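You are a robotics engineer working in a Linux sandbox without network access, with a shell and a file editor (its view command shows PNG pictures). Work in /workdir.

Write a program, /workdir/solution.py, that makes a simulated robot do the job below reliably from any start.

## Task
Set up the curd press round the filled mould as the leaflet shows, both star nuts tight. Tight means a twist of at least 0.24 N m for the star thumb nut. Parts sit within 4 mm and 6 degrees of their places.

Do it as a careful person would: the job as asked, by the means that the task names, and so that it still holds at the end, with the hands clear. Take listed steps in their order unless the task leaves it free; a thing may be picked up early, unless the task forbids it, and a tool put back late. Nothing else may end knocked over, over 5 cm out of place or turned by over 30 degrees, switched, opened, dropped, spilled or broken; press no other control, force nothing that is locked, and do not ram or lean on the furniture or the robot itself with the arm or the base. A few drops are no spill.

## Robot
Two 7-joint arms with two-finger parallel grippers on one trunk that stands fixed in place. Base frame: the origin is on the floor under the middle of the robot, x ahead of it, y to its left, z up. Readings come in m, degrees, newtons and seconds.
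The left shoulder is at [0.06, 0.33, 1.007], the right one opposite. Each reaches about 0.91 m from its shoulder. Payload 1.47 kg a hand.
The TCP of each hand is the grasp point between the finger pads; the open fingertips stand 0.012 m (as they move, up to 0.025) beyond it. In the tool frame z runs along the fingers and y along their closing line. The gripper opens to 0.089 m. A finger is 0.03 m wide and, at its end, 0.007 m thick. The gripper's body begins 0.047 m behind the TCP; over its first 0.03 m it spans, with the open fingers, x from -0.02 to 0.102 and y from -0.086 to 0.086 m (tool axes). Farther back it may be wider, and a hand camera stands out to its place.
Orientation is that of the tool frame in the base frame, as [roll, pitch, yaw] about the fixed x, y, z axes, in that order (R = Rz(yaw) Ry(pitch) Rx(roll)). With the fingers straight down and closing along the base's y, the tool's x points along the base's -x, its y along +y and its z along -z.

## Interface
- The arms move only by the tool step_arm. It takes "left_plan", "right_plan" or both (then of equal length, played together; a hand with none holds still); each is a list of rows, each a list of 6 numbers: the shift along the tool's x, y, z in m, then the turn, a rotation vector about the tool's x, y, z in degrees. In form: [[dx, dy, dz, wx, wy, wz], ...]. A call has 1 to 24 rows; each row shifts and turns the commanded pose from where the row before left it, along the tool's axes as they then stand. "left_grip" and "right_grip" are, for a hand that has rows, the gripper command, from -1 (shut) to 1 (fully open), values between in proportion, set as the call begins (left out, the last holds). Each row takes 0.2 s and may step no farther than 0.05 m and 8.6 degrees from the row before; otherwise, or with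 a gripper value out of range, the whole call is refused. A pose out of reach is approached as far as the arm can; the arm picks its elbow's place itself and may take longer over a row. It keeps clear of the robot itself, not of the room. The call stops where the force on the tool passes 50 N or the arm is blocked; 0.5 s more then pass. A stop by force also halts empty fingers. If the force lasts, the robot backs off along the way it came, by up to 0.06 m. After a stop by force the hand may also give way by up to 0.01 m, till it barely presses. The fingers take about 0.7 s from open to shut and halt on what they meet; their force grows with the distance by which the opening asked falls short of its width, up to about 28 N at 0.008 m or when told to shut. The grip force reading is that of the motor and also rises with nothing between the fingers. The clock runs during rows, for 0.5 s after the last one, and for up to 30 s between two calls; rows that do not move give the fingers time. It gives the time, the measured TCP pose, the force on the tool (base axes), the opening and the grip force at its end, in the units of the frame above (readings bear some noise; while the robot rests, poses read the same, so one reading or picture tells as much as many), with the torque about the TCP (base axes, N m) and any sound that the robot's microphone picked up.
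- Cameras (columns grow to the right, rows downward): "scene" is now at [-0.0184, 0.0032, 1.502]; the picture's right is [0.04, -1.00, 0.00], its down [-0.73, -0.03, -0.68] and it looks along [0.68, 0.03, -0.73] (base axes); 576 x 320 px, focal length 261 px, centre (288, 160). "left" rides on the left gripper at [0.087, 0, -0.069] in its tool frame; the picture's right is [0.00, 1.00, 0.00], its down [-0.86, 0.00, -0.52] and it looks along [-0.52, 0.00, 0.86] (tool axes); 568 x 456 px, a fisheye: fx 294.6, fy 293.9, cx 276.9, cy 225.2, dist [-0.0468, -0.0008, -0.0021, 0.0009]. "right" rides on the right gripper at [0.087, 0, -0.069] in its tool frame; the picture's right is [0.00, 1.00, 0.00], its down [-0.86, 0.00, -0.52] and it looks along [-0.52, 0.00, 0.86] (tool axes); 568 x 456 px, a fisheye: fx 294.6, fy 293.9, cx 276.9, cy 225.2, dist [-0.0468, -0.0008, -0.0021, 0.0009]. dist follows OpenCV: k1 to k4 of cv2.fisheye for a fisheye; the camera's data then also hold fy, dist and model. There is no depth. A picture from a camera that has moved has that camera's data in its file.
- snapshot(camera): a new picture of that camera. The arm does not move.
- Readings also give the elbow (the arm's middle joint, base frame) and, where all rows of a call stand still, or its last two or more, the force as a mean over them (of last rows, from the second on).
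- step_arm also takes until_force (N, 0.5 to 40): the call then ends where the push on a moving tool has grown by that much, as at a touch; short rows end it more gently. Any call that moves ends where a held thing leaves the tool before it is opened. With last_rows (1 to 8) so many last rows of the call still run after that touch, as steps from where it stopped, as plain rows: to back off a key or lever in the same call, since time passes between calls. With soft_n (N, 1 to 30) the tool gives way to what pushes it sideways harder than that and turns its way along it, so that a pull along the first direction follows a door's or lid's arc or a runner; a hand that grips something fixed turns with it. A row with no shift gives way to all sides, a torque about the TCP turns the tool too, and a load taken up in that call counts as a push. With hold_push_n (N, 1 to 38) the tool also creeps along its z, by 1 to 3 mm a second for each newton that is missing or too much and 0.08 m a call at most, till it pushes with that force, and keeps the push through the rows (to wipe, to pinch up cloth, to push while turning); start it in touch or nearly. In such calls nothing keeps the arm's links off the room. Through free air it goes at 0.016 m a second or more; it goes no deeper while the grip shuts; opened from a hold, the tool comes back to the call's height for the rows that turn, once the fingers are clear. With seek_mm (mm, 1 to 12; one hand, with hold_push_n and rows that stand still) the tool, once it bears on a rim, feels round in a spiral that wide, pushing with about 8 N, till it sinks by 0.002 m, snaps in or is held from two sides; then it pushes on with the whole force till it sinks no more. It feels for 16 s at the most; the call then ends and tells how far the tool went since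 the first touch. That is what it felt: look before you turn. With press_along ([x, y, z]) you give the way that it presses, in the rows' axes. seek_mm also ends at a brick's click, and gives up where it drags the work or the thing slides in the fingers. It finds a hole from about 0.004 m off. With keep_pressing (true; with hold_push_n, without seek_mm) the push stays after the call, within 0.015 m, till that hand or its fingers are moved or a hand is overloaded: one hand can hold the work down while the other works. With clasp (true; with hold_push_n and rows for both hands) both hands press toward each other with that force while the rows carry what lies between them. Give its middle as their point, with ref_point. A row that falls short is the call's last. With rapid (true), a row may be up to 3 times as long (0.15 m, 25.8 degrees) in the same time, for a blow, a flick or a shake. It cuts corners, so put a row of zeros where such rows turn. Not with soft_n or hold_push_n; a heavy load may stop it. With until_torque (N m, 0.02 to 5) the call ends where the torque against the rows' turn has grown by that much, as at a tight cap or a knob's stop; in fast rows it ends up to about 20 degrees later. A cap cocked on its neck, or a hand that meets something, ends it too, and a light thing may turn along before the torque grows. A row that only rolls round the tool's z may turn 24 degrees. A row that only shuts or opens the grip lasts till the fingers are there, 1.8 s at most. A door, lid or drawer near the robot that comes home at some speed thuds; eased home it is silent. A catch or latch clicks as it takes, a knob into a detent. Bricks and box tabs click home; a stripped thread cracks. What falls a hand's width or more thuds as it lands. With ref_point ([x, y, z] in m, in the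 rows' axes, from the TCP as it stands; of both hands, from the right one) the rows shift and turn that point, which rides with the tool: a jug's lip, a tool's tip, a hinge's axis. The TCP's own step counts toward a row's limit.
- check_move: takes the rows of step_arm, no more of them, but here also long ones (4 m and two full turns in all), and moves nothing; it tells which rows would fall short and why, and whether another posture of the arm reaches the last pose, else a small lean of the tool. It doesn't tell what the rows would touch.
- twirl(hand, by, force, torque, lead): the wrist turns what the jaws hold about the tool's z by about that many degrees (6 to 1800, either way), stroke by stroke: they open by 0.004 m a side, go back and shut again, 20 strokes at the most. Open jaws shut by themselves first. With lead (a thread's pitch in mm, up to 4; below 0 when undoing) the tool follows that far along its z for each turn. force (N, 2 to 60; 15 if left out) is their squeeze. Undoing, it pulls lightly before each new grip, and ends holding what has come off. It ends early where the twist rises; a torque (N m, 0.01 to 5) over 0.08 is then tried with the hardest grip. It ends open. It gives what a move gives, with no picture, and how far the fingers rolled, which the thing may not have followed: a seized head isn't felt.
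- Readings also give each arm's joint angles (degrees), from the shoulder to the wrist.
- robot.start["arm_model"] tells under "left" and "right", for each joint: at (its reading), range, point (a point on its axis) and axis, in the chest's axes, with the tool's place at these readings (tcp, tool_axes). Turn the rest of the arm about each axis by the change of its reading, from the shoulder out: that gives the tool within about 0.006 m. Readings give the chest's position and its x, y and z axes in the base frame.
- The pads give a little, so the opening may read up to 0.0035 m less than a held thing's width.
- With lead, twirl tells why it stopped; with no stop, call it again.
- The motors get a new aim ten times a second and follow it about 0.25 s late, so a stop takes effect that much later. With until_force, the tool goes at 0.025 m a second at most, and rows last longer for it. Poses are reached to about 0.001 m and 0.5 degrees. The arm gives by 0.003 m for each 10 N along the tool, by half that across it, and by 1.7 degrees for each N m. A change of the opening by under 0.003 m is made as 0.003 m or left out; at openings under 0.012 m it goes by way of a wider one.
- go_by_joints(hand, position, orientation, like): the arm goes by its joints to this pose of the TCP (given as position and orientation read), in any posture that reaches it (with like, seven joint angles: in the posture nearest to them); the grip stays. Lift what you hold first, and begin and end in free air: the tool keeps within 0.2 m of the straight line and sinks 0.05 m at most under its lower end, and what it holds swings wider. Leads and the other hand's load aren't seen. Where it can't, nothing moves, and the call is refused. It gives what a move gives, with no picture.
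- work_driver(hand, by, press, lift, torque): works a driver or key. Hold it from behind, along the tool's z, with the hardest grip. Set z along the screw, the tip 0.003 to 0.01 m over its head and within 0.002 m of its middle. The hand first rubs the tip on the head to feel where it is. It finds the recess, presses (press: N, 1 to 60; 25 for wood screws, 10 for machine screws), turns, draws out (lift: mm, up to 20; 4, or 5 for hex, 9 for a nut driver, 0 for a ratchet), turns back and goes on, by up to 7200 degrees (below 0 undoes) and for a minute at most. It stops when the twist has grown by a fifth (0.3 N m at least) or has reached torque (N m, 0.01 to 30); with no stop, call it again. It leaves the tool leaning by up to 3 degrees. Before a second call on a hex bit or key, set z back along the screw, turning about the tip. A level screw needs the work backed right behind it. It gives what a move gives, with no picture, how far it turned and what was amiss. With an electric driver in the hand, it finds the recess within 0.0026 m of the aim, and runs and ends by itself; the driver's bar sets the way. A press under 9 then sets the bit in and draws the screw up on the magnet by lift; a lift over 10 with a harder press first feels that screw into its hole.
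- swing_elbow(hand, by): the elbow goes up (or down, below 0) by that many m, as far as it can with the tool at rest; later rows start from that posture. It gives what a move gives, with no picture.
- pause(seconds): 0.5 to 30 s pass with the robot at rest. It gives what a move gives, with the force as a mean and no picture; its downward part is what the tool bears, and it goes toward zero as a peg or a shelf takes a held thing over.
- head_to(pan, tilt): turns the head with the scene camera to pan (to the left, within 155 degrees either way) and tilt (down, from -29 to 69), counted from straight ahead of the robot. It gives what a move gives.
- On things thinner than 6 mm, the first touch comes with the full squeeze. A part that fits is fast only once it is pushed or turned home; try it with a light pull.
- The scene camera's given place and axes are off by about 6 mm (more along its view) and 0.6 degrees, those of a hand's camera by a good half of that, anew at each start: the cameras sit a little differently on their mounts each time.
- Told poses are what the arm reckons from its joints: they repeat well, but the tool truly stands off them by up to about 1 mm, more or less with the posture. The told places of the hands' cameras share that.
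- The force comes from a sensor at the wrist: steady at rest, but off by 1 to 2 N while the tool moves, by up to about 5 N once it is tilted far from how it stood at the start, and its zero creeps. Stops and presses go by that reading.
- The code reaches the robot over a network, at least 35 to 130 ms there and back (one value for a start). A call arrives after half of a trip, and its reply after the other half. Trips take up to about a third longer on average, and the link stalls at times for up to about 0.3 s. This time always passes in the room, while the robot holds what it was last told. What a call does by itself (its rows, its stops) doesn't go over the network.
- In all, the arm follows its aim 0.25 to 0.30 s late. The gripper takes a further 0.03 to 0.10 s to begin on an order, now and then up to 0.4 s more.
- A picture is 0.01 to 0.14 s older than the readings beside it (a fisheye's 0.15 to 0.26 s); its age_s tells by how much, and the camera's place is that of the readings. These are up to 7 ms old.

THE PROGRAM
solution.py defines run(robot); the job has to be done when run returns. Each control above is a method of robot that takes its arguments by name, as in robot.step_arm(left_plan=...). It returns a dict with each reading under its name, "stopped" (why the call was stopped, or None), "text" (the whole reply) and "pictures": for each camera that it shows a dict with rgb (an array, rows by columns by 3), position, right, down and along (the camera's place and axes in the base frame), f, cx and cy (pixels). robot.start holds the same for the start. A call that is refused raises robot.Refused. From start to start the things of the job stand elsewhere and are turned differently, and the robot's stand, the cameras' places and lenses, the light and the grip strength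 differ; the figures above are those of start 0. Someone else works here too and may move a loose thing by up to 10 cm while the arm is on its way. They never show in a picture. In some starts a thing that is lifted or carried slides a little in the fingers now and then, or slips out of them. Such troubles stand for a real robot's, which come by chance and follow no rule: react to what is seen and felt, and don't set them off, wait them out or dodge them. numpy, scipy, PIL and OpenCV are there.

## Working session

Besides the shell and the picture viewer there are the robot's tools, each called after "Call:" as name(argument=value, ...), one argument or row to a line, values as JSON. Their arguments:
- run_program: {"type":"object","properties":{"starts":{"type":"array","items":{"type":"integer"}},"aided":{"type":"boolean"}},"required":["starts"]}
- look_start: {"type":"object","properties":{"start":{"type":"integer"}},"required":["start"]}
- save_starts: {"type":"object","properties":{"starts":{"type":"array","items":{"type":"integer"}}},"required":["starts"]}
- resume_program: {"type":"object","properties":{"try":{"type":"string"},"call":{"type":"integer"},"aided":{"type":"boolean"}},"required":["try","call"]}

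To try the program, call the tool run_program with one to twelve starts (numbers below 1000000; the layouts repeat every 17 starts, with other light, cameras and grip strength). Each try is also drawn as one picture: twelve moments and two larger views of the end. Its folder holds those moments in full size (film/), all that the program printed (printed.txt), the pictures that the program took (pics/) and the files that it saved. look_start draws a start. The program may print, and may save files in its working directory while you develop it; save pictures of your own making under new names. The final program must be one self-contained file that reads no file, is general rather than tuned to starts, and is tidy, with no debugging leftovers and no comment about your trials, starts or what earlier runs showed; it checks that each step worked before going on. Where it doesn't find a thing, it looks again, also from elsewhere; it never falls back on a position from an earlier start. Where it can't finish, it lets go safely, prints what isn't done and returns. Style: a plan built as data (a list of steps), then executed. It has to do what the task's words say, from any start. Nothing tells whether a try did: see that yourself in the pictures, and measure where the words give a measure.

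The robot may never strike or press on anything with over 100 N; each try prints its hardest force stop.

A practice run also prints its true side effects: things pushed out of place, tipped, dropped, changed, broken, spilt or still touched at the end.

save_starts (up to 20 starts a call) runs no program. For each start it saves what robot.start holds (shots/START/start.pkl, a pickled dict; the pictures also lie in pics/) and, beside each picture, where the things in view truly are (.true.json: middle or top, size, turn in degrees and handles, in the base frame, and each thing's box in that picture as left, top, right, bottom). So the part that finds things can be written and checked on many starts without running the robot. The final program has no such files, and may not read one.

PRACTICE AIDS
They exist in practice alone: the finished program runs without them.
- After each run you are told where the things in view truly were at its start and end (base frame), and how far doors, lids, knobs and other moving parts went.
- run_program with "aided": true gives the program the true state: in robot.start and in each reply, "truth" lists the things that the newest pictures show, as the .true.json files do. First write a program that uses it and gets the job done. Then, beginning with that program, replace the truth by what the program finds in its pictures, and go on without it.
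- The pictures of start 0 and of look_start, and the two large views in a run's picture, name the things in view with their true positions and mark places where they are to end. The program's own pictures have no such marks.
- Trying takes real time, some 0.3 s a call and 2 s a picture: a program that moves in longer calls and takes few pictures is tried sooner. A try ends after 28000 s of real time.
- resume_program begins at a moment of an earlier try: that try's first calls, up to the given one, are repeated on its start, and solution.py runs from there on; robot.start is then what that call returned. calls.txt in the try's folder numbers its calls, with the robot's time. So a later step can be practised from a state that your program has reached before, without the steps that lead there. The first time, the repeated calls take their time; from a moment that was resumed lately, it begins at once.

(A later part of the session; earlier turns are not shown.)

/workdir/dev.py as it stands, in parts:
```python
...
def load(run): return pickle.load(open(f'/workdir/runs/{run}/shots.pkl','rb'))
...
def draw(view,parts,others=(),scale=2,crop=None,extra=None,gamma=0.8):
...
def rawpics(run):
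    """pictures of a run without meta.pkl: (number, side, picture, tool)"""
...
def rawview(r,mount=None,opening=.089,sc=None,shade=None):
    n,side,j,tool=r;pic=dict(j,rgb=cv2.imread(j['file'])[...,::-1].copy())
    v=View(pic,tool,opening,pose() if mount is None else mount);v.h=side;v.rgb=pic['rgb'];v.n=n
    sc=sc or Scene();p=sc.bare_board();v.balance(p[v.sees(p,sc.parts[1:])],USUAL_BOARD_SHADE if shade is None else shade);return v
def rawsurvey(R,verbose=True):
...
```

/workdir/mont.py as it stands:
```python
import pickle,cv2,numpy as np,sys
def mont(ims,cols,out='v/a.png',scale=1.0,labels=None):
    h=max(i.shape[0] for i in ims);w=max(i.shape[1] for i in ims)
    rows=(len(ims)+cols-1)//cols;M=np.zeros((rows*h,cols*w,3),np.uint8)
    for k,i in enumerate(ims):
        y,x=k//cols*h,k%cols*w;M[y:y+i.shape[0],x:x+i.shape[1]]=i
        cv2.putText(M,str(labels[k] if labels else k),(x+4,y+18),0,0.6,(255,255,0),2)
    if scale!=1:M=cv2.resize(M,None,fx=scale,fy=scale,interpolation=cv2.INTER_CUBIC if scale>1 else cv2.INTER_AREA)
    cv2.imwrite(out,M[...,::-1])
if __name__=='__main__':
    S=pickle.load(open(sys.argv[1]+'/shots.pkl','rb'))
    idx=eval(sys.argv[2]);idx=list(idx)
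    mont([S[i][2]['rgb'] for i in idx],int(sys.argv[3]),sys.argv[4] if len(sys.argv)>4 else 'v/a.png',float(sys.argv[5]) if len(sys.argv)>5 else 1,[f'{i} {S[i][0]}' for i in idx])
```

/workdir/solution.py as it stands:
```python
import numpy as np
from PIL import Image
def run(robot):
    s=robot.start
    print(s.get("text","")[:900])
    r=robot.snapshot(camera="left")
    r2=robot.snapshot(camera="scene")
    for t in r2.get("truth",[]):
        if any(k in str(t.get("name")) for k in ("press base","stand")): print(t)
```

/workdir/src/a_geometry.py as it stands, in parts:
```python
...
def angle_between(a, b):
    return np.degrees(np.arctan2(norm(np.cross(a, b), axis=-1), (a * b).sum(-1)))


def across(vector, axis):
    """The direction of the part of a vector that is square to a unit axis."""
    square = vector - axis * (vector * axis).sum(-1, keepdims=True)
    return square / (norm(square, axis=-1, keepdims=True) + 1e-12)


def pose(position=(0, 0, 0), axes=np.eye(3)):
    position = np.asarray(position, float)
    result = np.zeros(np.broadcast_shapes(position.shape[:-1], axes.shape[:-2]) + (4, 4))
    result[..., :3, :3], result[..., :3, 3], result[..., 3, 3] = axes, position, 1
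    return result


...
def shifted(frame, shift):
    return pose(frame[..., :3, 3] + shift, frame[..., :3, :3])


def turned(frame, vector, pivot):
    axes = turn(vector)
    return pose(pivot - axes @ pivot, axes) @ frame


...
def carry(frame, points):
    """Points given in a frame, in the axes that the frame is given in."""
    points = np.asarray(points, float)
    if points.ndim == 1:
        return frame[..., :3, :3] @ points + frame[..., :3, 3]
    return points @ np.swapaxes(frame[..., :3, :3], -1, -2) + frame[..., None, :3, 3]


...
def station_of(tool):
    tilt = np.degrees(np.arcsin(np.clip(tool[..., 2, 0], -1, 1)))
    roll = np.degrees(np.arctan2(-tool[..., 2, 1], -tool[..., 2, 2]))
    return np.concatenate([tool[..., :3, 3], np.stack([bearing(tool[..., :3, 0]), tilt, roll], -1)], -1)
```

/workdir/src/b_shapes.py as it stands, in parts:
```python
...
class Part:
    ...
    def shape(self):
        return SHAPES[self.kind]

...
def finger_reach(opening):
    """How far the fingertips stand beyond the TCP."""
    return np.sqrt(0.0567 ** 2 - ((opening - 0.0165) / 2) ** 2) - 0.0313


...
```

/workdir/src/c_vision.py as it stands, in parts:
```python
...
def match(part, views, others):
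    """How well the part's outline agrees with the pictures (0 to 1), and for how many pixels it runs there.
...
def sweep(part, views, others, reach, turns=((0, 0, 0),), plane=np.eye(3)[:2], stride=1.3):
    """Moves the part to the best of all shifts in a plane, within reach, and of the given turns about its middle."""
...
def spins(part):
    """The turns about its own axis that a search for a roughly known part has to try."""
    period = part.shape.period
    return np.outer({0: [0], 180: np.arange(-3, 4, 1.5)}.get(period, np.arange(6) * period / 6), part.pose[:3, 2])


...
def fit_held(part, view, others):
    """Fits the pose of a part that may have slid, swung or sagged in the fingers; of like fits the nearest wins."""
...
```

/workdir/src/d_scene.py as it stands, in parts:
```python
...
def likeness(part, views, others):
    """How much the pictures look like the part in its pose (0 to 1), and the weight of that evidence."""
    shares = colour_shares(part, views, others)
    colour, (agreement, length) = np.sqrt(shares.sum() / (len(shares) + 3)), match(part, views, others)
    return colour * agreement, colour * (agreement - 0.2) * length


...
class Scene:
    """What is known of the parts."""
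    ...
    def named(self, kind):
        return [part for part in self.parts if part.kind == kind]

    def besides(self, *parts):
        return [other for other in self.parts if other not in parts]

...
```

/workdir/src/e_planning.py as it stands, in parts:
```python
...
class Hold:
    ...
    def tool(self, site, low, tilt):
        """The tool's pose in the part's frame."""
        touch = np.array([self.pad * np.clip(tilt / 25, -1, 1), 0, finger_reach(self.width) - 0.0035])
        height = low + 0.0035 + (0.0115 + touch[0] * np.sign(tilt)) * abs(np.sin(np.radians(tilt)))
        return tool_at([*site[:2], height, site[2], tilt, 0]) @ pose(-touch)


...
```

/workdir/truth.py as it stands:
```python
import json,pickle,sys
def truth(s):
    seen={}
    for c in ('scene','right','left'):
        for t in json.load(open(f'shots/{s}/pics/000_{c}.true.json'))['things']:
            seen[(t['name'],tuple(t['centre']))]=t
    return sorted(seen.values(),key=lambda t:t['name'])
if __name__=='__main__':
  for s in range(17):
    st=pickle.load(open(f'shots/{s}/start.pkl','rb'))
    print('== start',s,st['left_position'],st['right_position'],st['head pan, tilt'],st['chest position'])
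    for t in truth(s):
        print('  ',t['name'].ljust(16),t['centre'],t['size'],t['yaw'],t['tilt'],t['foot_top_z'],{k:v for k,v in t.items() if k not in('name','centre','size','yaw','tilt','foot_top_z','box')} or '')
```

Call:
resume_program(
  try="027_start213",
  call=225,
  aided=true,
)

```text
start 213: the program ran to its end; ended at 377 s after 2 calls; force stops 0; side effects: cp stand is still touched; picture: runs/030_start213/film.png
truly, at the start (base frame, m): press base middle [0.67, -0.081, 0.854], turned -14.0 degrees; whey tray middle [0.575, 0.183, 0.769], turned -1.0 degrees; draining stand middle [0.728, 0.21, 0.772], turned 5.0 degrees; cheese mould middle [0.75, 0.098, 0.793], turned -90.0 degrees; follower disc middle [0.72, -0.405, 0.778], turned -90.0 degrees; pressure block middle [0.671, -0.554, 0.771], turned 172.0 degrees; cross bar middle [0.665, -0.328, 0.782], turned 0.0 degrees; brass collar middle [0.61, -0.247, 0.768], turned -105.0 degrees; brass collar middle [0.55, -0.392, 0.768], turned 2.0 degrees; star thumb nut middle [0.597, -0.456, 0.77], turned 117.0 degrees; star thumb nut middle [0.744, -0.481, 0.77], turned -152.0 degrees
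truly, at the end (base frame, m): press base middle [0.669, -0.081, 0.854], turned -14.0 degrees; whey tray middle [0.67, -0.08, 0.797], turned 166.0 degrees; draining stand middle [0.587, 0.169, 0.823], turned -19.0 degrees; cheese mould middle [0.75, 0.098, 0.793], turned -90.0 degrees; follower disc middle [0.72, -0.405, 0.778], turned -90.0 degrees; pressure block middle [0.671, -0.554, 0.771], turned 172.0 degrees; cross bar middle [0.665, -0.328, 0.782], turned 0.0 degrees; brass collar middle [0.61, -0.247, 0.768], turned -105.0 degrees; brass collar middle [0.55, -0.392, 0.768], turned 2.0 degrees; star thumb nut middle [0.597, -0.456, 0.77], turned 117.0 degrees; star thumb nut middle [0.744, -0.481, 0.77], turned -152.0 degrees; dairy board middle [0.7, -0.12, 0.761], turned -90.0 degrees; nutcracker middle [0.935, 0.45, 0.784], turned -90.0 degrees
truly, parts that move: cherry stoner plunger slides from 0 (shut) to 34 (open) mm: -0 at the start, -0 to -0 on the way, -0 at the end; nutcracker lever turns from -95 (shut) to 0 (open) degrees: -95 at the start, -95 to -95 on the way, -95 at the end
time: 376.6
left_position: [0.6005, 0.2121, 0.8628]
left_orientation: [179.7, -9.1, -2.9]
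left_force: [0.5, -0.4, -0.7]
left_wrist_torque: [0.07, 0.08, 0.0]
left_opening: 0.0061
left_grasp_force: 20.9
left_joint angles: [-4.6, 17.9, 18.1, 115.8, -10.7, 38.5, 17.2]
left_elbow: [0.1981, 0.325, 1.2702]
right_position: [0.3821, -0.5201, 1.0917]
right_orientation: [-179.9, 0.2, 0.1]
right_force: [-0.2, 0.0, 0.0]
right_wrist_torque: [0.0, -0.04, 0.0]
right_opening: 0.0889
right_grasp_force: 0.0
right_joint angles: [-19.4, -20.1, -9.0, 116.3, -3.1, 83.8, -27.7]
right_elbow: [0.0081, -0.3201, 1.3001]
left joints allow a turn about the tool's z of: [220.0, -170.0]
chest position: [0.0001, 0.0001, 1.007]
chest axes: [[1.0, 0.0, 0.0], [0.0, 1.0, 0.0], [0.0, 0.0, 1.0]]
head pan, tilt: [-2.6, 48.2]
{'name': 'press base', 'centre': [0.669, -0.081, 0.854], 'size': [0.25, 0.16, 0.186], 'yaw': -14.0, 'tilt': 0, 'foot_top_z': [0.761, 0.947]}
{'name': 'draining stand', 'centre': [0.587, 0.169, 0.823], 'size': [0.099, 0.099, 0.022], 'yaw': -19.0, 'tilt': 19, 'foot_top_z': [0.791, 0.855]}
```

Call:
resume_program(
  try="027_start213",
  call=224,
  aided=true,
)

```text
start 213: the program ran to its end; ended at 372 s after 2 calls; force stops 0; side effects: cp stand is still touched; picture: runs/031_start213/film.png
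truly, at the start (base frame, m): press base middle [0.67, -0.081, 0.854], turned -14.0 degrees; whey tray middle [0.575, 0.183, 0.769], turned -1.0 degrees; draining stand middle [0.728, 0.21, 0.772], turned 5.0 degrees; cheese mould middle [0.75, 0.098, 0.793], turned -90.0 degrees; follower disc middle [0.72, -0.405, 0.778], turned -90.0 degrees; pressure block middle [0.671, -0.554, 0.771], turned 172.0 degrees; cross bar middle [0.665, -0.328, 0.782], turned 0.0 degrees; brass collar middle [0.61, -0.247, 0.768], turned -105.0 degrees; brass collar middle [0.55, -0.392, 0.768], turned 2.0 degrees; star thumb nut middle [0.597, -0.456, 0.77], turned 117.0 degrees; star thumb nut middle [0.744, -0.481, 0.77], turned -152.0 degrees
truly, at the end (base frame, m): press base middle [0.669, -0.081, 0.854], turned -14.0 degrees; whey tray middle [0.67, -0.08, 0.797], turned 166.0 degrees; draining stand middle [0.716, 0.211, 0.806], turned -6.0 degrees; cheese mould middle [0.75, 0.098, 0.793], turned -90.0 degrees; follower disc middle [0.72, -0.405, 0.778], turned -90.0 degrees; pressure block middle [0.671, -0.554, 0.771], turned 172.0 degrees; cross bar middle [0.665, -0.328, 0.782], turned 0.0 degrees; brass collar middle [0.61, -0.247, 0.768], turned -105.0 degrees; brass collar middle [0.55, -0.392, 0.768], turned 2.0 degrees; star thumb nut middle [0.597, -0.456, 0.77], turned 117.0 degrees; star thumb nut middle [0.744, -0.481, 0.77], turned -152.0 degrees; nutcracker middle [0.935, 0.45, 0.784], turned -90.0 degrees; dairy board middle [0.7, -0.12, 0.761], turned -90.0 degrees; nutcracker lever middle [1.058, 0.45, 0.946], turned to -95.0 degrees (shut -95.0, open 0.0); masa ball middle [1.151, 0.149, 0.783]; curd press leaflet middle [0.975, -0.12, 0.883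], turned -90.0 degrees
truly, parts that move: cherry stoner plunger slides from 0 (shut) to 34 (open) mm: -0 at the start, -0 to -0 on the way, -0 at the end; nutcracker lever turns from -95 (shut) to 0 (open) degrees: -95 at the start, -95 to -95 on the way, -95 at the end
taken
{'name': 'press base', 'centre': [0.669, -0.081, 0.854], 'size': [0.25, 0.16, 0.186], 'yaw': -14.0, 'tilt': 0, 'foot_top_z': [0.761, 0.947]}
{'name': 'draining stand', 'centre': [0.716, 0.211, 0.806], 'size': [0.099, 0.099, 0.022], 'yaw': -6.0, 'tilt': 19, 'foot_top_z': [0.775, 0.838]}
```

```bash
cd /workdir && cat src/*.py > solution.py; sed -n 85,311p src/c_vision.py
```

```text
        return {name: share / total for name, share in odds.items()}

    @cached_property
    def free(self):
        """The pixels that the hand leaves free."""
        rows, columns = np.indices(self.image.shape[:2])
        mask = self.frames(np.dstack([columns, rows])).astype(np.float32)
        balls = finger_balls(self.opening)
        centres = carry(self.tool, balls[:, :3])
        for pixel, size in zip(self.project(centres), (balls[:, 3] + 0.003) / norm(centres - self.eye, axis=1)):
            cv2.circle(mask, [int(value) for value in pixel], int(1.1 * size * self.focal[0]), 0, -1)
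        return mask

    def balance(self, points, former):
        """Takes the commonest light shade at the points as the board's, or the former one if few of them show."""
        pixels = self.project(points)[None]
        samples = shades(sample(self.image, pixels)[sample(self.free, pixels) > 0.5])
        self.board_shade = former
        if len(samples) > 60:
            alike = norm(samples[:, None, :2] - samples[::5, :2], axis=2) < 0.04
            lightness = np.exp(2 * np.minimum(samples[:, 2], np.percentile(samples[:, 2], 65)))
            self.board_shade = np.median(samples[alike[:, (lightness @ alike).argmax()]], 0)
        return self.board_shade

    def project(self, points):
        local = (points - self.eye) @ self.camera[:3, :3]
        off_axis = np.hypot(local[..., 0], local[..., 1]) + 1e-12
        angle = np.arctan2(off_axis, local[..., 2])
        scale = angle * np.polyval(self.lens, angle ** 2) / off_axis
        return local[..., :2] * scale[..., None] * self.focal + self.centre

    def frames(self, pixels):
        inside = (pixels > 5) & (pixels < [self.image.shape[1] - 6, self.centre[1] + 0.5 * self.focal[1]])
        return inside.all(-1) & (norm(pixels - self.centre, axis=-1) < 0.95 * self.focal[0])

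    def sees(self, points, parts):
        """Which points are in the picture and hidden neither by the hand nor by a part."""
        seen = self.frames(self.project(points))
        balls, ray = finger_balls(self.opening), points - self.eye
        centres, length = carry(self.tool, balls[:, :3]) - self.eye, norm(ray, axis=1, keepdims=True)
        along = ray @ centres.T / length
        passes = (centres ** 2).sum(1) - along ** 2 < (balls[:, 3] + 0.0015) ** 2
        seen &= ~(passes & (along < length + 0.002)).any(1)
        for part in parts:
            seen &= ~part.hides(points, self.eye)
        return seen

    def outline(self, part, others):
        """The points and tangents of the part's visible edges."""
        points, tangents = part.shape.edges(carry(inverse(part.pose), self.eye))
        points, tangents = carry(part.pose, points), tangents @ part.pose[:3, :3].T
        seen = self.sees(points, [part, *screens(part, self.eye, others)])
        return points[seen], tangents[seen]

    def trace(self, points, tangents):
        """Pixels of edge points, the edges' normals and lengths there, and how the pixels move with the points."""
        pixels = self.project(points)
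        flow = (self.project(points[:, None] + 1e-5 * np.eye(3)) - pixels[:, None]) / 1e-5
        along = np.einsum("ni,nij->nj", tangents, flow)
        lengths = norm(along, axis=1).clip(1e-9)
        return pixels, along[:, ::-1] * [1, -1] / lengths[:, None], lengths, flow

    def agreement(self, pixels, normals):
        """How much of an edge with that normal the picture has at each pixel, from -1 to 1."""
        spot = np.clip(np.rint(pixels).astype(int), 0, np.array(self.image.shape[1::-1]) - 1)
        grain = self.grain[spot[..., 1], spot[..., 0]]
        return grain[..., 0] * (normals[:, 0] ** 2 - normals[:, 1] ** 2) + grain[..., 1] * 2 * normals.prod(1)

    def nearest_edges(self, pixels, normals, reach):
        """Distance along each normal to the likeliest edge within reach, and that edge's weight."""
        steps = np.arange(-2 * reach - 2, 2 * reach + 3) / 2
        line = pixels[:, None] + steps[:, None] * normals[:, None]
        aside = 0.8 * normals[:, None, ::-1] * [1, -1]
        slope = norm(np.gradient(sample(self.image, line + aside) + sample(self.image, line - aside), axis=1), axis=2)
        before, here, after = slope[:, :-2], slope[:, 1:-1], slope[:, 2:]
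        worth = ((here >= before) & (here > after)) * np.sqrt(here) * np.exp(-(steps[1:-1] / reach) ** 2)
        best = np.arange(len(pixels)), worth.argmax(1)
        fine = (before - after)[best] / np.minimum((before - 2 * here + after)[best], -1e-6) / 4
        return steps[1:-1][best[1]] + fine.clip(-0.5, 0.5), contrast(here[best]) * (worth[best] > 0)

    def equations(self, points, tangents, pivot, reach):
        """Weighted linear equations for the shift, and the turn about pivot, that put the points on edges."""
        if not len(points):
            return np.zeros((0, 7))
        pixels, normals, lengths, flow = self.trace(points, tangents)
        miss, weight = self.nearest_edges(pixels, normals, reach)
        pull = np.einsum("nij,nj->ni", flow, normals)
        weight = np.sqrt(weight * np.minimum(lengths / 4, 1) / (1 + (3 * miss / reach) ** 2))
        return np.c_[pull, np.radians(np.cross(points - pivot, pull)), miss] * weight[:, None]


def solve(equations, moved, freedom):
    """The least squares step, given how far the unknowns have moved already and how far they may."""
    a, b = equations[:, :-1] * freedom, equations[:, -1]
    return freedom * np.linalg.solve(a.T @ a + np.eye(len(freedom)), a.T @ b - moved / np.maximum(freedom, 1e-12))


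def nudged(frame, step, pivot):
    return shifted(turned(frame, step[3:], pivot), step[:3])


def match(part, views, others):
    """How well the part's outline agrees with the pictures (0 to 1), and for how many pixels it runs there.

    Edges that coincide in a picture count once.
    """
    total, length = 0, 15
    for view in views:
        pixels, normals, lengths, _ = view.trace(*view.outline(part, others))
        offsets = pixels[:, None] - pixels
        in_line = (np.abs((offsets * normals).sum(2)) < 1.8) * np.maximum(1 - norm(offsets, axis=2) / 10, 0)
        lengths = lengths * np.minimum(np.maximum(lengths, 10) / (in_line @ lengths), 1)
        total, length = total + view.agreement(pixels, normals) @ lengths, length + lengths.sum()
    return total / length, length


def sweep(part, views, others, reach, turns=((0, 0, 0),), plane=np.eye(3)[:2], stride=1.3):
    """Moves the part to the best of all shifts in a plane, within reach, and of the given turns about its middle."""
    step = min(norm(view.eye - part.middle) / view.focal[0] for view in views) * stride
    line = np.arange(-int(reach / step), int(reach / step) + 1) * step
    shifts = lattice(line, line, 0).reshape(-1, 3)[:, :2] @ plane
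    shifts = shifts[norm(shifts, axis=1) <= reach]
    best = -np.inf, part.pose
    for vector in turns:
        trial = Part(part.kind, turned(part.pose, vector, part.middle))
        total, length = -norm(shifts, axis=1), 15
        for view in views:
            points, tangents = view.outline(trial, [other for other in others if other is not part])
            every = 1 + len(points) // 120
            pixels, normals, lengths, flow = view.trace(points[::every], tangents[::every] * every)
            total += view.agreement(pixels + np.tensordot(shifts, flow, (1, 1)), normals) @ lengths
            length += lengths.sum()
        if total.max() / length > best[0]:
            best = total.max() / length, shifted(trial.pose, shifts[total.argmax()])
    part.pose = best[1]
    return best[0]


def spins(part):
    """The turns about its own axis that a search for a roughly known part has to try."""
    period = part.shape.period
    return np.outer({0: [0], 180: np.arange(-3, 4, 1.5)}.get(period, np.arange(6) * period / 6), part.pose[:3, 2])


def fit(parts, views, others, freedom, reaches=(4, 3, 3, 2, 2), axes=np.eye(3)):
    """Refines the pose of parts that move as one, with their freedom given in the axes."""
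    moved, freedom, both = np.zeros(6), np.array(freedom), np.kron(np.eye(2), axes)
    for reach in reaches:
        pivot = parts[0].middle
        rows = np.vstack([view.equations(*view.outline(part, others), pivot, reach) for view in views for part in parts])
        step = solve(np.c_[rows[:, :6] @ both, rows[:, 6]], moved, freedom)
        for part in parts:
            part.pose = nudged(part.pose, both @ step, pivot)
        moved += step


def fit_held(part, view, others):
    """Fits the pose of a part that may have slid, swung or sagged in the fingers; of like fits the nearest wins."""
    closing, fits = view.tool[:3, 1], []
    ray = across(min(carry(part.pose, part.shape.core) - view.eye, key=norm), closing)
    axes, pads = np.c_[np.cross(closing, ray), closing, ray], carry(view.tool, (0, 0, finger_reach(view.opening) - 0.006))
    sag = np.cross(UP, part.middle - pads) * 45
    starts = itertools.product((0, -5, 5, -11, 11), range(1 + 5 * (norm(sag) > 1.5)), (0, 0.004), [part.shape.sure_reach])
    slides = itertools.product([0], [0], np.arange(0, 0.017, 0.004), (0, min(part.shape.sure_reach, 0.004)))
    for swing, sags, drop, reach in [*slides, *starts]:
        trial = Part(part.kind, shifted(turned(part.pose, swing * closing + sags * sag, pads), -UP * drop))
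        start, turns = trial.middle, spins(trial) if part.kind == "nut" else [0 * UP]
        sweep(trial, [view], others, reach, turns, axes.T[:2] * [[1], [0.4]], stride=1)
        fit([trial], [view], others, IN_HAND, axes=axes)
        change = (norm(trial.middle - start) + drop / 3) / 0.0005 + 1.2 * angle_between(trial.pose[:3, 2], part.pose[:3, 2])
        fits.append((match(trial, [view], others)[0] - 0.012 * change, trial.pose))
    part.pose = max(fits, key=lambda find: find[0])[1]


def finger_outline(view):
    """Points and tangents of the open fingers' outline as their own camera sees it."""
    half, tip = view.opening / 2, finger_reach(view.opening)
    lines = [((0.015, half + 0.007, tip - 0.006), (0.015, half + 0.007, tip - 0.03), 16),
             ((0.0135, half + 0.003, tip - 0.0008), (0.0135, half + 0.006, tip - 0.0008), 4),
             ((0.009, half, tip - 0.001), (-0.009, half, tip - 0.001), 12),
             ((-0.014, half, tip - 0.006), (-0.014, half, tip - 0.028), 12)]
    points = np.vstack([np.linspace(*line) for line in lines])
    tangents = np.vstack([np.tile(np.subtract(b, a) / n, (n, 1)) for a, b, n in lines])
    points, tangents = (np.vstack([rows, rows * [1, -1, 1]]) for rows in (points, tangents))
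    return carry(view.tool, points), tangents @ view.tool[:3, :3].T


def spot_fingers(views):
    """A view that shows the dark fingers clearly, with the camera shifted so that they are where it shows them."""
    clear = copy.copy(views[0])
    clear.image = np.max([view.image for view in views], 0)
    points, tangents = finger_outline(clear)
    aside, along = np.arange(-0.012, 0.0121, 0.0008), np.arange(-0.018, 0.0181, 0.0012)
    shifts = np.array(list(itertools.product(aside, aside, along))) @ clear.camera[:3, :3].T
    normals = clear.trace(points, tangents)[1]
    scores = [clear.agreement(clear.project(points - chunk[:, None]), normals).mean(1) for chunk in np.array_split(shifts, 30)]
    clear.camera = shifted(clear.camera, shifts[np.concatenate(scores).argmax()])
    return clear


def calibrate(fingers, views, parts):
    """The correction of a camera's mount that fits its pictures to the fingers and to parts that lie level."""
    parts = [copy.copy(part) for part in parts]
    mount = inverse(fingers.told) @ fingers.camera
    freedom = np.r_[0.01, 0.01, 0.01, [0.5 if parts else 0.1] * 2, 0.4, np.tile(LEVEL, len(parts))]
    moved = np.zeros(len(freedom))
    for reach in (4, 4, 3, 3, 2, 2):
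        blocks = []
        for view, index in [(fingers, -1), *itertools.product(views, range(len(parts)))]:
            view.camera = view.told @ mount
            outline = finger_outline(view) if index < 0 else view.outline(parts[index], parts)
            rows = view.equations(*outline, view.eye, reach) * (3 if index < 0 else 1)
            block = np.zeros((len(rows), len(freedom) + 1))
            block[:, :6], block[:, -1] = -rows[:, :6] @ np.kron(np.eye(2), view.camera[:3, :3]), rows[:, 6]
            if index >= 0:
                rows[:, 3:6] += np.radians(np.cross(view.eye - parts[index].middle, rows[:, :3]))
                block[:, 6 * index + 6:6 * index + 12] = rows[:, :6]
            blocks.append(block)
        step = solve(np.vstack(blocks), moved, freedom)
        mount, moved = mount @ pose(step[:3], turn(step[3:6])), moved + step
        for part, own in zip(parts, step[6:].reshape(-1, 6)):
            part.pose = nudged(part.pose, own, part.middle)
    for view in (fingers, *views):
        view.camera = view.told @ mount
    return mount
```

```bash
cd /workdir && cat dev.py; cat dbg.py; cat build.sh; cat h.py
```

```text
import glob,pickle,time,sys
exec(''.join(open(f).read() for f in sorted(glob.glob('/workdir/src/*.py'))))
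from mont import mont
from truth import truth
np.set_printoptions(precision=4,suppress=True,linewidth=170)
KIND={'press base':'base','whey tray':'tray','draining stand':'stand','cheese mould':'mould','follower disc':'follower','pressure block':'block','cross bar':'bar','brass collar':'collar','star thumb nut':'nut'}
def tool_of(rd,h): return pose(rd[h+'_position'],Rotation.from_euler('xyz',rd[h+'_orientation'],degrees=True).as_matrix())
def mkview(s,mount=None,sc=None):
    tag,h,pic,rd=s;v=View(pic,tool_of(rd,h),rd[h+'_opening'],pose() if mount is None else mount);v.h=h;v.tag=tag;v.rgb=pic['rgb'];v.balance((sc or Scene()).bare_board(),np.float32([.16,.26,5]));return v
def load(run): return pickle.load(open(f'/workdir/runs/{run}/shots.pkl','rb'))
def survey(s): return load(f'007_start{s}' if s<9 else f'008_start{s}')
def calibrated(s,joint=True,cache={}):
    import os
    S=survey(s);f=f'/workdir/cal/{s}_{joint}.pkl'
    if os.path.exists(f): M=pickle.load(open(f,'rb'))
    else:
        M={};V=[mkview(x) for x in S];F={}
        for h in('right','left'): vs=[v for v in V if v.h==h];F[h]=spot_fingers(vs);M[h]=(calibrate(F[h],vs,[]),0)
        if joint:
            P=[p for p in true_parts(s) if p.kind=='board' or p.true['tilt']<2]
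            for p in P: vs=facing(p,V);sweep(p,vs,P,0.006,spins(p.shape));fit([p],vs,P,LEVEL)
            for h in F: M[h]=(calibrate(F[h],[v for v in V if v.h==h],[p for p in P if p.kind in CAL]),0)
        os.makedirs('/workdir/cal',exist_ok=True);pickle.dump(M,open(f,'wb'))
    return [mkview(x,M[x[1]][0]) for x in S],M
CAL=('board','base','bar','mould','tray','follower')
def true_parts(s):
    out=[]
    for t in truth(s):
        if t['name'] in KIND:
            k=KIND[t['name']];p=Part(k,upright([*t['centre'][:2],0.773 if k=='bar' else 0.761],t['yaw']));p.true=t;out.append(p)
    bar=[p for p in out if p.kind=='bar'][0]
    return [Part('board',upright([bar.pose[0,3]+0.035,bar.pose[1,3]+0.208,0.75]))]+out
def draw(view,parts,others=(),scale=2,crop=None,extra=None,gamma=0.8):
    im=cv2.resize((255*(view.rgb/255.)**gamma).astype('uint8'),None,fx=scale,fy=scale,interpolation=cv2.INTER_CUBIC)
    P=[view.project(view.outline(p,others)[0]) for p in parts]+([view.project(extra)] if extra is not None else [])
    for px in P:
        for u in px: cv2.circle(im,tuple(int(c) for c in (u+0.5)*scale-0.5+0.5),1,(255,0,255),-1)
    if crop:
        c=view.project(parts[0].middle) if crop[0] is None else np.array(crop[0]);r=crop[1]
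        im=cv2.getRectSubPix(im,(int(2*r*scale),int(2*r*scale)),tuple(float(int(x)) for x in c*scale))
    return im

def classmap(v):
    pal=np.array([(170,150,110),(150,50,30),(255,230,150),(255,180,0),(0,200,0),(0,80,255),(0,0,0),(255,255,255)],float)
    m=np.dstack(list(v.colours.values()));return ((m@pal+(1-m.sum(2))[...,None]*[255,0,255])*(0.5+0.5*v.free[...,None])).clip(0,255).astype('uint8')

def resid(view,part,others):
    """mean outward residual (mm) of each ring of the part"""
    out=[]
    for n,pr in enumerate(part.shape.prisms):
        for e in pr.edges:
            if e=='S': continue
            P,T=pr.outline(pr.wall if e in 'tb' else 0,pr.top if e in 'Tt' else pr.bottom)
            P,T=carry(part.pose,P),T@part.pose[:3,:3].T;ok=view.sees(P,[part,*screens(part,view.eye,others)])
            if ok.sum()<4: continue
            P,T=P[ok],T[ok];px,nr,L,fl=view.trace(P,T);miss,w=view.nearest_edges(px,nr,3)
            o=np.cross(T,part.pose[:3,2]);o/=norm(o,axis=1,keepdims=True);g=np.einsum('ni,nij,nj->n',o,fl,nr)*1e-3
            out.append(f'{n}{e}:{(w*g*miss).sum()/(w*g*g).sum():+.2f}({w.mean():.1f})')
    return ' '.join(out)

def meta(run):
    M=pickle.load(open(f'/workdir/runs/{run}/meta.pkl','rb'))
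    F=sorted((f for f in glob.glob(f'/workdir/runs/{run}/pics/*.png') if '/000_' not in f),key=lambda f:int(f.split('/')[-1].split('_')[0]))
    for m,f in zip(M,F[:len(M)] if run=="022_start9" else F[-len(M):]): m['file']=f
    if int(run[:3])<=21:
        for side in ('left','right'):
            S=[m for m in M if m['side']==side and m['caller']=='overview'][:4]
            if not S: continue
            d=np.mean([np.array([m['pic'][k] for k in('right','down','along')])@(m['pic']['position']-carry(m['tool'],CAMERA_PLACE)) for m in S],0)
            for m in M:
                if m['side']==side: m['mount']=pose(d)@m['mount']
    return M
def mview(m,mount=None):
    f=m['file']
    pic=dict(m['pic'],rgb=cv2.imread(f)[...,::-1].copy())
    v=View(pic,m['tool'],m['opening'],m['mount'] if mount is None else mount);v.board_shade=m['shade'];v.rgb=pic['rgb'];v.h=m['side'];v.m=m;return v
def mscene(m):
    sc=Scene();sc.parts=[Part(*p) for p in m['parts']];return sc
def tmid(m,p):
    T=[t for t in m['truth'] or [] if KIND.get(t['name'])==p.kind]
    return min(T,key=lambda t:norm(t['centre']-p.middle)) if T else None

import json
CAMAX=np.array([[0,1,0],[-np.cos(np.radians(31)),0,-np.sin(np.radians(31))],[-np.sin(np.radians(31)),0,np.cos(np.radians(31))]]).T
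def rawpics(run):
    """pictures of a run without meta.pkl: (number, side, picture, tool)"""
    F=sorted((f for f in glob.glob(f'/workdir/runs/{run}/pics/*.png') if '/000_' not in f),key=lambda f:int(f.split('/')[-1].split('_')[0]))
    out=[]
    for f in F:
        j=json.load(open(f[:-3]+'json'));n,side=f.split('/')[-1][:-4].split('_')
        u,_,v=np.linalg.svd(np.array([j['right'],j['down'],j['along']]).T);R=u@v@CAMAX.T
        out.append([int(n),side,dict(j,file=f),pose(j['position']-R@CAMERA_PLACE,R)])
    for side,o in(('left',1),('right',-1)):
        S=[x for x in out if x[1]==side]
        d=np.mean([np.array([x,y*o-.03,z])-s[3][:3,3] for s,(x,y,z,t) in zip(S,SURVEY_STATIONS)],0)
        for s in S: s[3]=shifted(s[3],d)
    return out
def rawview(r,mount=None,opening=.089,sc=None,shade=None):
    n,side,j,tool=r;pic=dict(j,rgb=cv2.imread(j['file'])[...,::-1].copy())
    v=View(pic,tool,opening,pose() if mount is None else mount);v.h=side;v.rgb=pic['rgb'];v.n=n
    sc=sc or Scene();p=sc.bare_board();v.balance(p[v.sees(p,sc.parts[1:])],USUAL_BOARD_SHADE if shade is None else shade);return v
def rawsurvey(R,verbose=True):
    V=[];sh={}
    for r in R: V.append(rawview(r,shade=sh.get(r[1])));sh[r[1]]=V[-1].board_shade
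    sc=Scene();views={h:[v for v in V if v.h==h] for h in('left','right')};fing={h:spot_fingers(views[h]) for h in views};M={}
    for kinds in (LANDMARKS,SMALL_PARTS):
        for h in views: M[h]=calibrate(fing[h],views[h],sc.parts)
        for k in kinds:
            p=Part(k,None);f=sc.find(p,V)
            if not f:
                print(k,'NOT FOUND');return sc,V,M
            p.pose=f[0].pose;sc.parts.append(p)
            if verbose: print(k,p.middle,round(p.tilt),round(bearing(p.pose[:3,0]),1),round(f[0].likeness,2),round(f[0].evidence))
    return sc,V,M


# ---- development hooks (not part of the final file)
import pickle, time, traceback, sys, os
np.set_printoptions(precision=4, suppress=True, linewidth=200)
CALLS, META, NOW = [], [], {'t': 0, 'n': 0, 'job': None, 'truth': None}
KIND={'press base':'base','whey tray':'tray','draining stand':'stand','cheese mould':'mould','follower disc':'follower','pressure block':'block','cross bar':'bar','brass collar':'collar','star thumb nut':'nut'}
def log(*a):
    with open('log.txt', 'a') as f: print(f"{NOW['n']:4d} {NOW['t']:6.1f}", *a, file=f)
class Spy:
    def __init__(s, r): s.r = r; s.start = r.start; s.Refused = r.Refused
    def __getattr__(s, k):
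        def call(**kw):
            NOW['n'] += 1
            try: rep = getattr(s.r, k)(**kw)
            except s.r.Refused as e: log('REFUSED', k, e); raise
            NOW['t'] = rep.get('time', NOW['t'])
            if 'time' in rep: NOW['rep'] = {a: b for a, b in rep.items() if a != 'pictures'}
            CALLS.append((NOW['n'], k, kw, {a: b for a, b in rep.items() if a not in ('pictures', 'truth')}))
            if k == 'snapshot': NOW['truth'] = rep.get('truth'); NOW['pic'] = {a: b for a, b in rep['pictures'][kw['camera']].items() if a != 'rgb'}
            h = 'left' if any(a.startswith('left') for a in kw) else 'right'
            if 'until_torque' in kw and not rep.get('stopped'): log('   turn', np.array(rep[h + '_position']), rep[h + '_force'], rep[h + '_wrist_torque'][2], rep[h + '_opening'])
            elif rep.get('stopped') or 'seek_mm' in kw:
                log('   stop', h[0], np.array(rep[h + '_position']), 'F', rep[h + '_force'], 'T', rep[h + '_wrist_torque'], 'w', rep[h + '_opening'], (rep['stopped'] or '')[:170].replace('stopped in ', '').replace('the force on the tool changed by as much as was asked', 'force').split(';')[0])
            if rep.get('sound') or 'sound' in rep.get('text', ''): log('   SOUND', [l for l in rep['text'].split('\n') if 'sound' in l])
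            return rep
        return call
def descr(p):
    if p.pose is None: return p.kind
    s = f"{p.kind} {p.middle} t{p.tilt:.0f}@{bearing(p.pose[:3,2]):.0f}" + (f" y{bearing(p.pose[:3,0]):.1f}" if p.shape.period == 180 else '')
    T = [t for t in NOW['truth'] or [] if KIND.get(t['name']) == p.kind]
    if T:
        t = min(T, key=lambda t: norm(t['centre'] - p.middle)); s += f" [true-est {((t['centre'] - p.middle) * 1e3).round(1)} t{t['tilt']}" + (f" y{t['yaw']}]" if p.shape.period == 180 else ']')
    return s
def hook(cls, name, before=None, after=None):
    f = getattr(cls, name)
    def g(self, *a, **k):
        if before: before(self, *a, **k)
        r = f(self, *a, **k)
        if after: after(self, r, *a, **k)
        return r
    setattr(cls, name, g)
def looked(h, v):
    META.append(dict(n=NOW['n'], side=h.side, pic=NOW['pic'], tool=h.tool, opening=h.opening, mount=h.mount, shade=h.board_shade, truth=NOW['truth'],
                     parts=[(p.kind, p.pose, p.seated) for p in h.scene.parts], held=h.grasp and h.scene.parts.index(h.grasp.part), caller=sys._getframe(2).f_code.co_name))
    pickle.dump(META, open('meta.pkl', 'wb'))
hook(Hand, 'look', after=looked)
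hook(Job, 'survey', after=lambda j, r: [log(' found', descr(p)) for p in j.scene.parts])
hook(Job, 'resurvey', before=lambda j: log('RESURVEY'), after=lambda j, r: [log(' found', descr(p)) for p in j.scene.loose])
hook(Job, 'examine', after=lambda j, r, p: log(' examined', len(r), descr(p), f"like {likeness(p, r, j.scene.parts)[0]:.2f}"))
hook(Job, 'take', before=lambda j, t: log(' take', t.arm.side, station_of(t.take).round(3), '->', station_of(t.leave).round(3), 'fall', t.grasp.fall))
hook(Job, 'follow_held', before=lambda j, v: NOW.update(g=j.hand.grasp.tool),
     after=lambda j, r, v: log('  held', descr(j.hand.grasp.part), 'w', j.hand.opening, 'd', ((inverse(j.hand.grasp.tool) - inverse(NOW['g']))[:3, 3] * 1e3).round(1), turn_of(inverse(j.hand.grasp.tool) @ NOW['g']).round(1), f"m {match(j.hand.grasp.part, [v], j.scene.parts)[0]:.2f}"))
hook(Scene, 'track_press', before=lambda s, *a: NOW.update(b=s.press[0].pose), after=lambda s, r, v, *a: log('  press', r > 0.3, round(r, 2), ((s.press[0].pose - NOW['b'])[:3, 3] * 1e3).round(1), f"m {match(s.press[0], v, s.parts)[0]:.2f}", descr(s.press[0])))
hook(Job, 'release', before=lambda j, h: log('  release', descr(j.hand.grasp.part), 'rel', (carry(inverse(j.scene.press[0].pose), j.hand.grasp.part.pose[:3, 3]) * 1e3).round(1)))
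hook(Job, 'review', after=lambda j, r, p: log(' review', descr(p), 'rel', (carry(inverse(j.scene.press[0].pose), p.pose[:3, 3]) * 1e3).round(1)))
hook(Job, 'wind', after=lambda j, r, p, m: log(' wound', r, round(j.turns[p]), descr(p)))
hook(Job, 'plan_stroke', after=lambda j, r, p: log(' stroke', r[0].side, len(r[1]), station_of(r[1][0]).round(3)))
hook(Job, 'make_way', before=lambda j, *a: log('MAKE WAY'))
hook(Job, 'recover', before=lambda j: log('TROUBLE', sys.exc_info()[1]))
_persist = Job.persist
def persist(j, action, *a):
    i = [tuple(s[1:]) for s in PLAN].index((action, *a))
    if i < FIRST: return
    if i == FIRST and STATE:
        parts, mounts, active = pickle.load(open(STATE, 'rb'))[i]
        j.scene.parts[:] = [Part(*p) for p in parts]; j.hand = j.hands[active]
        for h, m in zip(j.hands, mounts): h.mount = m
    if i > LAST and i != len(PLAN) - 1: return
    STATES[i] = ([(p.kind, p.pose, p.seated) for p in j.scene.parts], [h.mount for h in j.hands], j.hands.index(j.hand)); pickle.dump(STATES, open('states.pkl', 'wb'))
    log('==', i, PLAN[i][0]); _persist(j, action, *a)
Job.persist = persist
FIRST, LAST, STATE, STATES = 0, 99, None, {}
_run = run
def run(robot):
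    try: _run(Spy(robot))
    except Exception: log(traceback.format_exc()); print(traceback.format_exc()[-600:])
    pickle.dump(CALLS, open('calls.pkl', 'wb'))
    log('END cpu', round(time.process_time()))
hook(Hand, 'unfold', before=lambda h: log('UNFOLD', h.side, NOW.get('rep', {}).get(h.side + '_joint angles')))
#!/bin/bash
# dev build: build.sh ["python line appended"]; final build: cat src/*.py > solution.py
cd /workdir; cat src/*.py dbg.py > solution.py; echo "$1" >> solution.py; python3 -c "exec(open('solution.py').read())" && echo built
from dev import *
# chained in-hand evaluation
import collections
S=collections.defaultdict(list);verbose='-v' in sys.argv;only=[a for a in sys.argv[1:] if a in SHAPES]
for run in [r.split('/')[-1] for a in sys.argv[1:] if a[0]=='0' for r in sorted(glob.glob(f'runs/{a}*'))]:
    g=None
    for m in meta(run):
        if m['held'] is None: g=None;continue
        sc=mscene(m);p=sc.parts[m['held']];v=mview(m)
        if only and p.kind not in only: continue
        if g is not None and m['caller']!='take': p.pose=v.tool@g
        p0=Part(p.kind,p.pose);t0=time.time();fit_held(p,v,sc.besides(p));g=inverse(v.tool)@p.pose;t=tmid(m,p)
        if not t: continue
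        e=(t['centre']-p.middle)*1e3;S[p.kind].append(np.r_[e,t['tilt']-p.tilt])
        if verbose: print(run,m['n'],m['caller'][:4],p.kind,'prior',((t['centre']-p0.middle)*1e3).round(1),f't{p0.tilt:.0f}','fit',e.round(1),f"t{p.tilt:.0f}/{t['tilt']} m{match(p,[v],sc.parts)[0]:.2f}")
for k,v in S.items(): print(k,len(v),'mean',np.mean(v,0).round(1),'sd',np.std(v,0).round(1),'max',np.abs(v).max(0).round(1))
```

```bash
cd /workdir && cat > r1.py <<'E'
from dev import *
R=rawpics('027_start213');byn={r[0]:r for r in R}
import os
if os.path.exists('r1.pkl'): parts,M=pickle.load(open('r1.pkl','rb'));sc=Scene();sc.parts=[Part(*p) for p in parts]
else:
    sc,V,M=rawsurvey(R[:8]);pickle.dump(([(p.kind,p.pose) for p in sc.parts],M),open('r1.pkl','wb'))
p=sc.named('stand')[0];print(p.middle)
v0=rawview(byn[250],M['left'],.022,sc);v=rawview(byn[259],M['left'],.0061,sc)
print(station_of(v0.tool),station_of(v.tool))
p.pose=shifted(p.pose,UP*0.045)
p0=Part(p.kind,p.pose)
fit_held(p,v,sc.besides(p));print(p.middle,p.tilt,match(p,[v],sc.parts),likeness(p,[v],sc.parts))
mont([draw(v,[p0]),draw(v,[p])],2,'v/a.png',0.75)
E
OMP_NUM_THREADS=1 python r1.py
```

```text
board [ 0.7001 -0.1182  0.7615] 0 0.2 0.49 1268
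base [ 0.67  -0.079  0.854] 0 166.5 0.68 1507
bar [ 0.6655 -0.3266  0.782 ] 0 0.1 0.84 1148
mould [0.7491 0.0988 0.7935] 0 0.0 0.83 1209
tray [0.574  0.1839 0.7686] 0 -1.1 0.76 1400
follower [ 0.7206 -0.4033  0.778 ] 0 0.0 0.83 536
stand [0.7286 0.2101 0.772 ] 0 -0.0 0.91 2520
block [ 0.67  -0.552  0.771] 0 -0.0 0.53 168
nut [ 0.5972 -0.4547  0.77  ] 0 0.9 0.79 224
nut [ 0.7441 -0.4794  0.77  ] 0 41.2 0.75 206
collar [ 0.6094 -0.2446  0.768 ] 0 0.1 0.67 140
collar [ 0.5498 -0.3906  0.768 ] 0 -0.2 0.62 115
[0.7286 0.2101 0.772 ]
[ 0.7204  0.258   0.8461 10.3095  9.8494 -0.013 ] [ 0.72    0.2558  0.8471 10.2898  9.8451  0.0487]
[0.7167 0.2112 0.8076] 17.590157871712954 (np.float64(0.8300141959148744), np.float64(2081.2507840499675)) (np.float64(0.7657409444499148), np.float64(1209.6816678509822))
```

View /workdir/v/a.png

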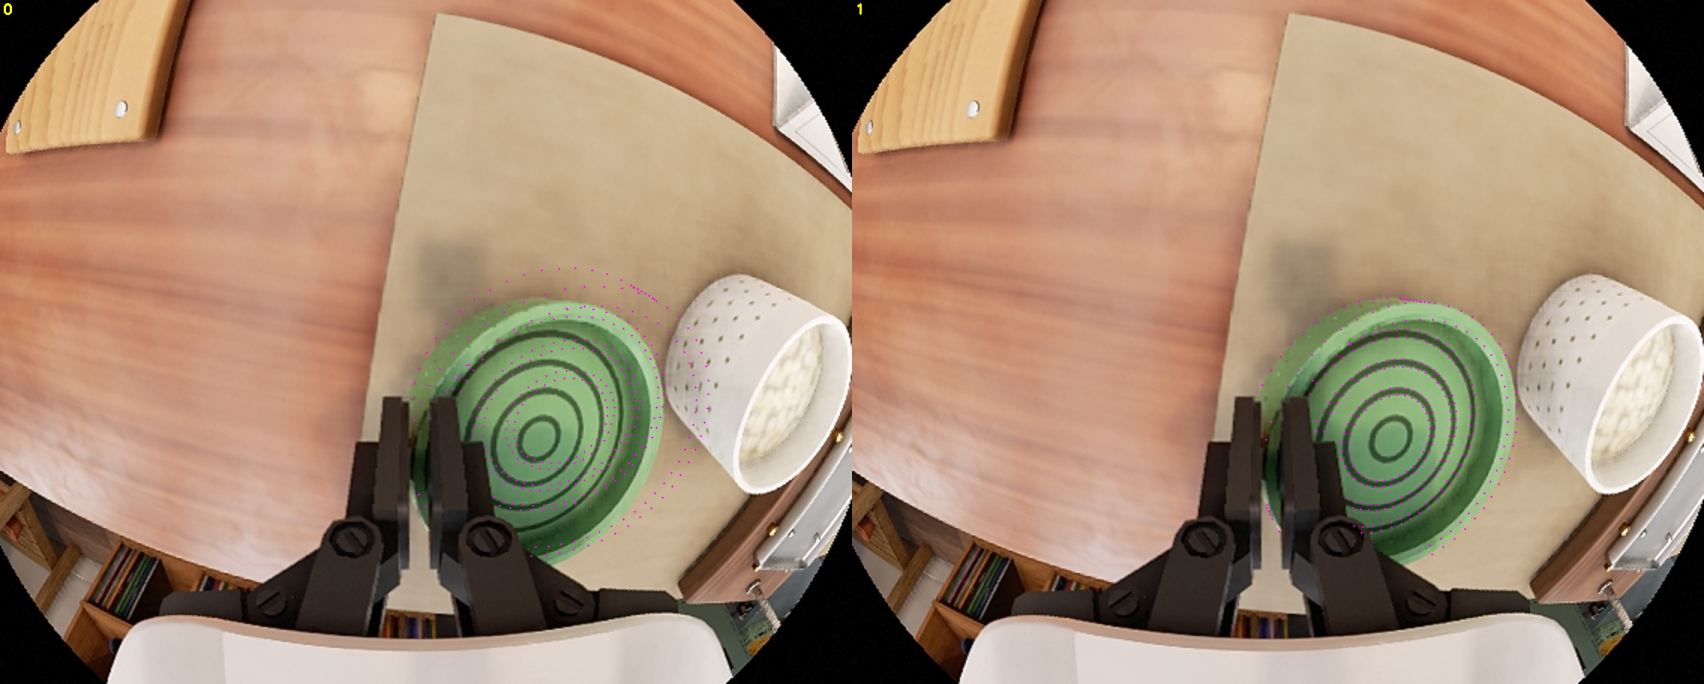

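```bash
cd /workdir && cat > r2.py <<'E'
from dev import *
R=rawpics('027_start213');byn={r[0]:r for r in R}
parts,M=pickle.load(open('r1.pkl','rb'));sc=Scene();sc.parts=[Part(*p) for p in parts]
p=sc.named('stand')[0];P0=p.pose
v=rawview(byn[259],M['left'],.0061,sc)
def fits_of(part, view, others):
    closing, fits = view.tool[:3, 1], []
    ray = across(min(carry(part.pose, part.shape.core) - view.eye, key=norm), closing)
    axes, pads = np.c_[np.cross(closing, ray), closing, ray], carry(view.tool, (0, 0, finger_reach(view.opening) - 0.006))
    sag = np.cross(UP, part.middle - pads) * 45
    starts = itertools.product((0, -5, 5, -11, 11), range(1 + 5 * (norm(sag) > 1.5)), (0, 0.004), [part.shape.sure_reach])
    slides = itertools.product([0], [0], np.arange(0, 0.017, 0.004), (0, min(part.shape.sure_reach, 0.004)))
    for swing, sags, drop, reach in [*slides, *starts]:
        trial = Part(part.kind, shifted(turned(part.pose, swing * closing + sags * sag, pads), -UP * drop))
        start, turns = trial.middle, spins(trial) if part.kind == "nut" else [0 * UP]
        sweep(trial, [view], others, reach, turns, axes.T[:2] * [[1], [0.4]], stride=1)
        fit([trial], [view], others, IN_HAND, axes=axes)
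        change = (norm(trial.middle - start) + drop / 3) / 0.0005 + 1.2 * angle_between(trial.pose[:3, 2], part.pose[:3, 2])
        m=match(trial, [view], others)[0]
        fits.append((m - 0.012 * change,m,change,trial.tilt,swing,sags,drop, trial.middle))
    return sorted(fits,key=lambda f:-f[0])
for d in ([0,0,0],[0,0,.001],[0,0,.002],[.001,0,0],[-.001,0,0],[0,.001,0],[0,-.001,0]):
    p.pose=shifted(P0,UP*0.045+d);print(d)
    for f in fits_of(p,v,sc.besides(p))[:4]: print('  ',np.round(f[:7],3),f[7])
E
OMP_NUM_THREADS=1 python r2.py
```

```text
[0, 0, 0]
   [  0.327   0.83   41.953  17.59  -11.      5.      0.004] [0.7167 0.2112 0.8076]
   [0.304 0.385 6.8   0.469 0.    0.    0.   ] [0.7257 0.2106 0.8178]
   [0.304 0.385 6.8   0.469 0.    0.    0.   ] [0.7257 0.2106 0.8178]
   [0.303 0.318 1.215 0.633 0.    0.    0.   ] [0.7287 0.2099 0.8171]
[0, 0, 0.001]
   [  0.321   0.819  41.459  17.472 -11.      5.      0.004] [0.717  0.2115 0.8083]
   [0.319 0.345 2.188 1.514 0.    0.    0.   ] [0.7287 0.21   0.8181]
   [0.303 0.356 4.44  0.326 0.    0.    0.   ] [0.7268 0.2108 0.8184]
   [  0.299   0.678  31.631  14.512 -11.      5.      0.   ] [0.7187 0.2128 0.8118]
[0, 0, 0.002]
   [0.319 0.338 1.65  0.961 0.    0.    0.   ] [0.7286 0.2102 0.8192]
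   [  0.306   0.797  40.899  17.285 -11.      5.      0.004] [0.7173 0.2119 0.809 ]
   [0.297 0.354 4.716 0.505 0.    0.    0.   ] [0.7269 0.2111 0.8193]
   [0.289 0.337 3.987 0.589 0.    0.    0.004] [0.7284 0.2102 0.8149]
[0.001, 0, 0]
   [0.306 0.319 1.09  0.569 0.    0.    0.   ] [0.7295 0.21   0.8171]
   [  0.302   0.819  43.125  17.037 -11.      5.      0.004] [0.7167 0.2112 0.8075]
   [0.29  0.381 7.589 1.105 0.    0.    0.   ] [0.7267 0.2108 0.8176]
   [  0.273   0.693  35.015  15.129 -11.      5.      0.   ] [0.7181 0.2126 0.8108]
[-0.001, 0, 0]
   [  0.35    0.831  40.044  17.555 -11.      5.      0.004] [0.7167 0.2113 0.8077]
   [0.331 0.349 1.556 0.832 0.    0.    0.   ] [0.7275 0.2103 0.817 ]
   [0.327 0.383 4.701 0.148 0.    0.    0.   ] [0.7256 0.2109 0.8175]
   [  0.314   0.64   27.16   12.845 -11.      4.      0.   ] [0.7191 0.2125 0.8123]
[0, 0.001, 0]
   [0.315 0.333 1.491 0.647 0.    0.    0.   ] [0.7283 0.211  0.817 ]
   [  0.314   0.817  41.971  17.503 -11.      5.      0.004] [0.7168 0.2113 0.8078]
   [0.311 0.382 5.946 0.988 0.    0.    0.   ] [0.7263 0.2109 0.8175]
   [  0.293   0.673  31.643  14.311 -11.      5.      0.   ] [0.7185 0.2124 0.8112]
[0, -0.001, 0]
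   [  0.336   0.839  41.969  17.577 -11.      5.      0.004] [0.7166 0.2111 0.8074]
   [0.323 0.343 1.713 1.065 0.    0.    0.   ] [0.7288 0.209  0.817 ]
   [  0.306   0.696  32.566  14.68  -11.      5.      0.   ] [0.7182 0.2123 0.8107]
   [ 0.294  0.426 10.994  4.166  0.     2.     0.   ] [0.7258 0.2111 0.814 ]
```

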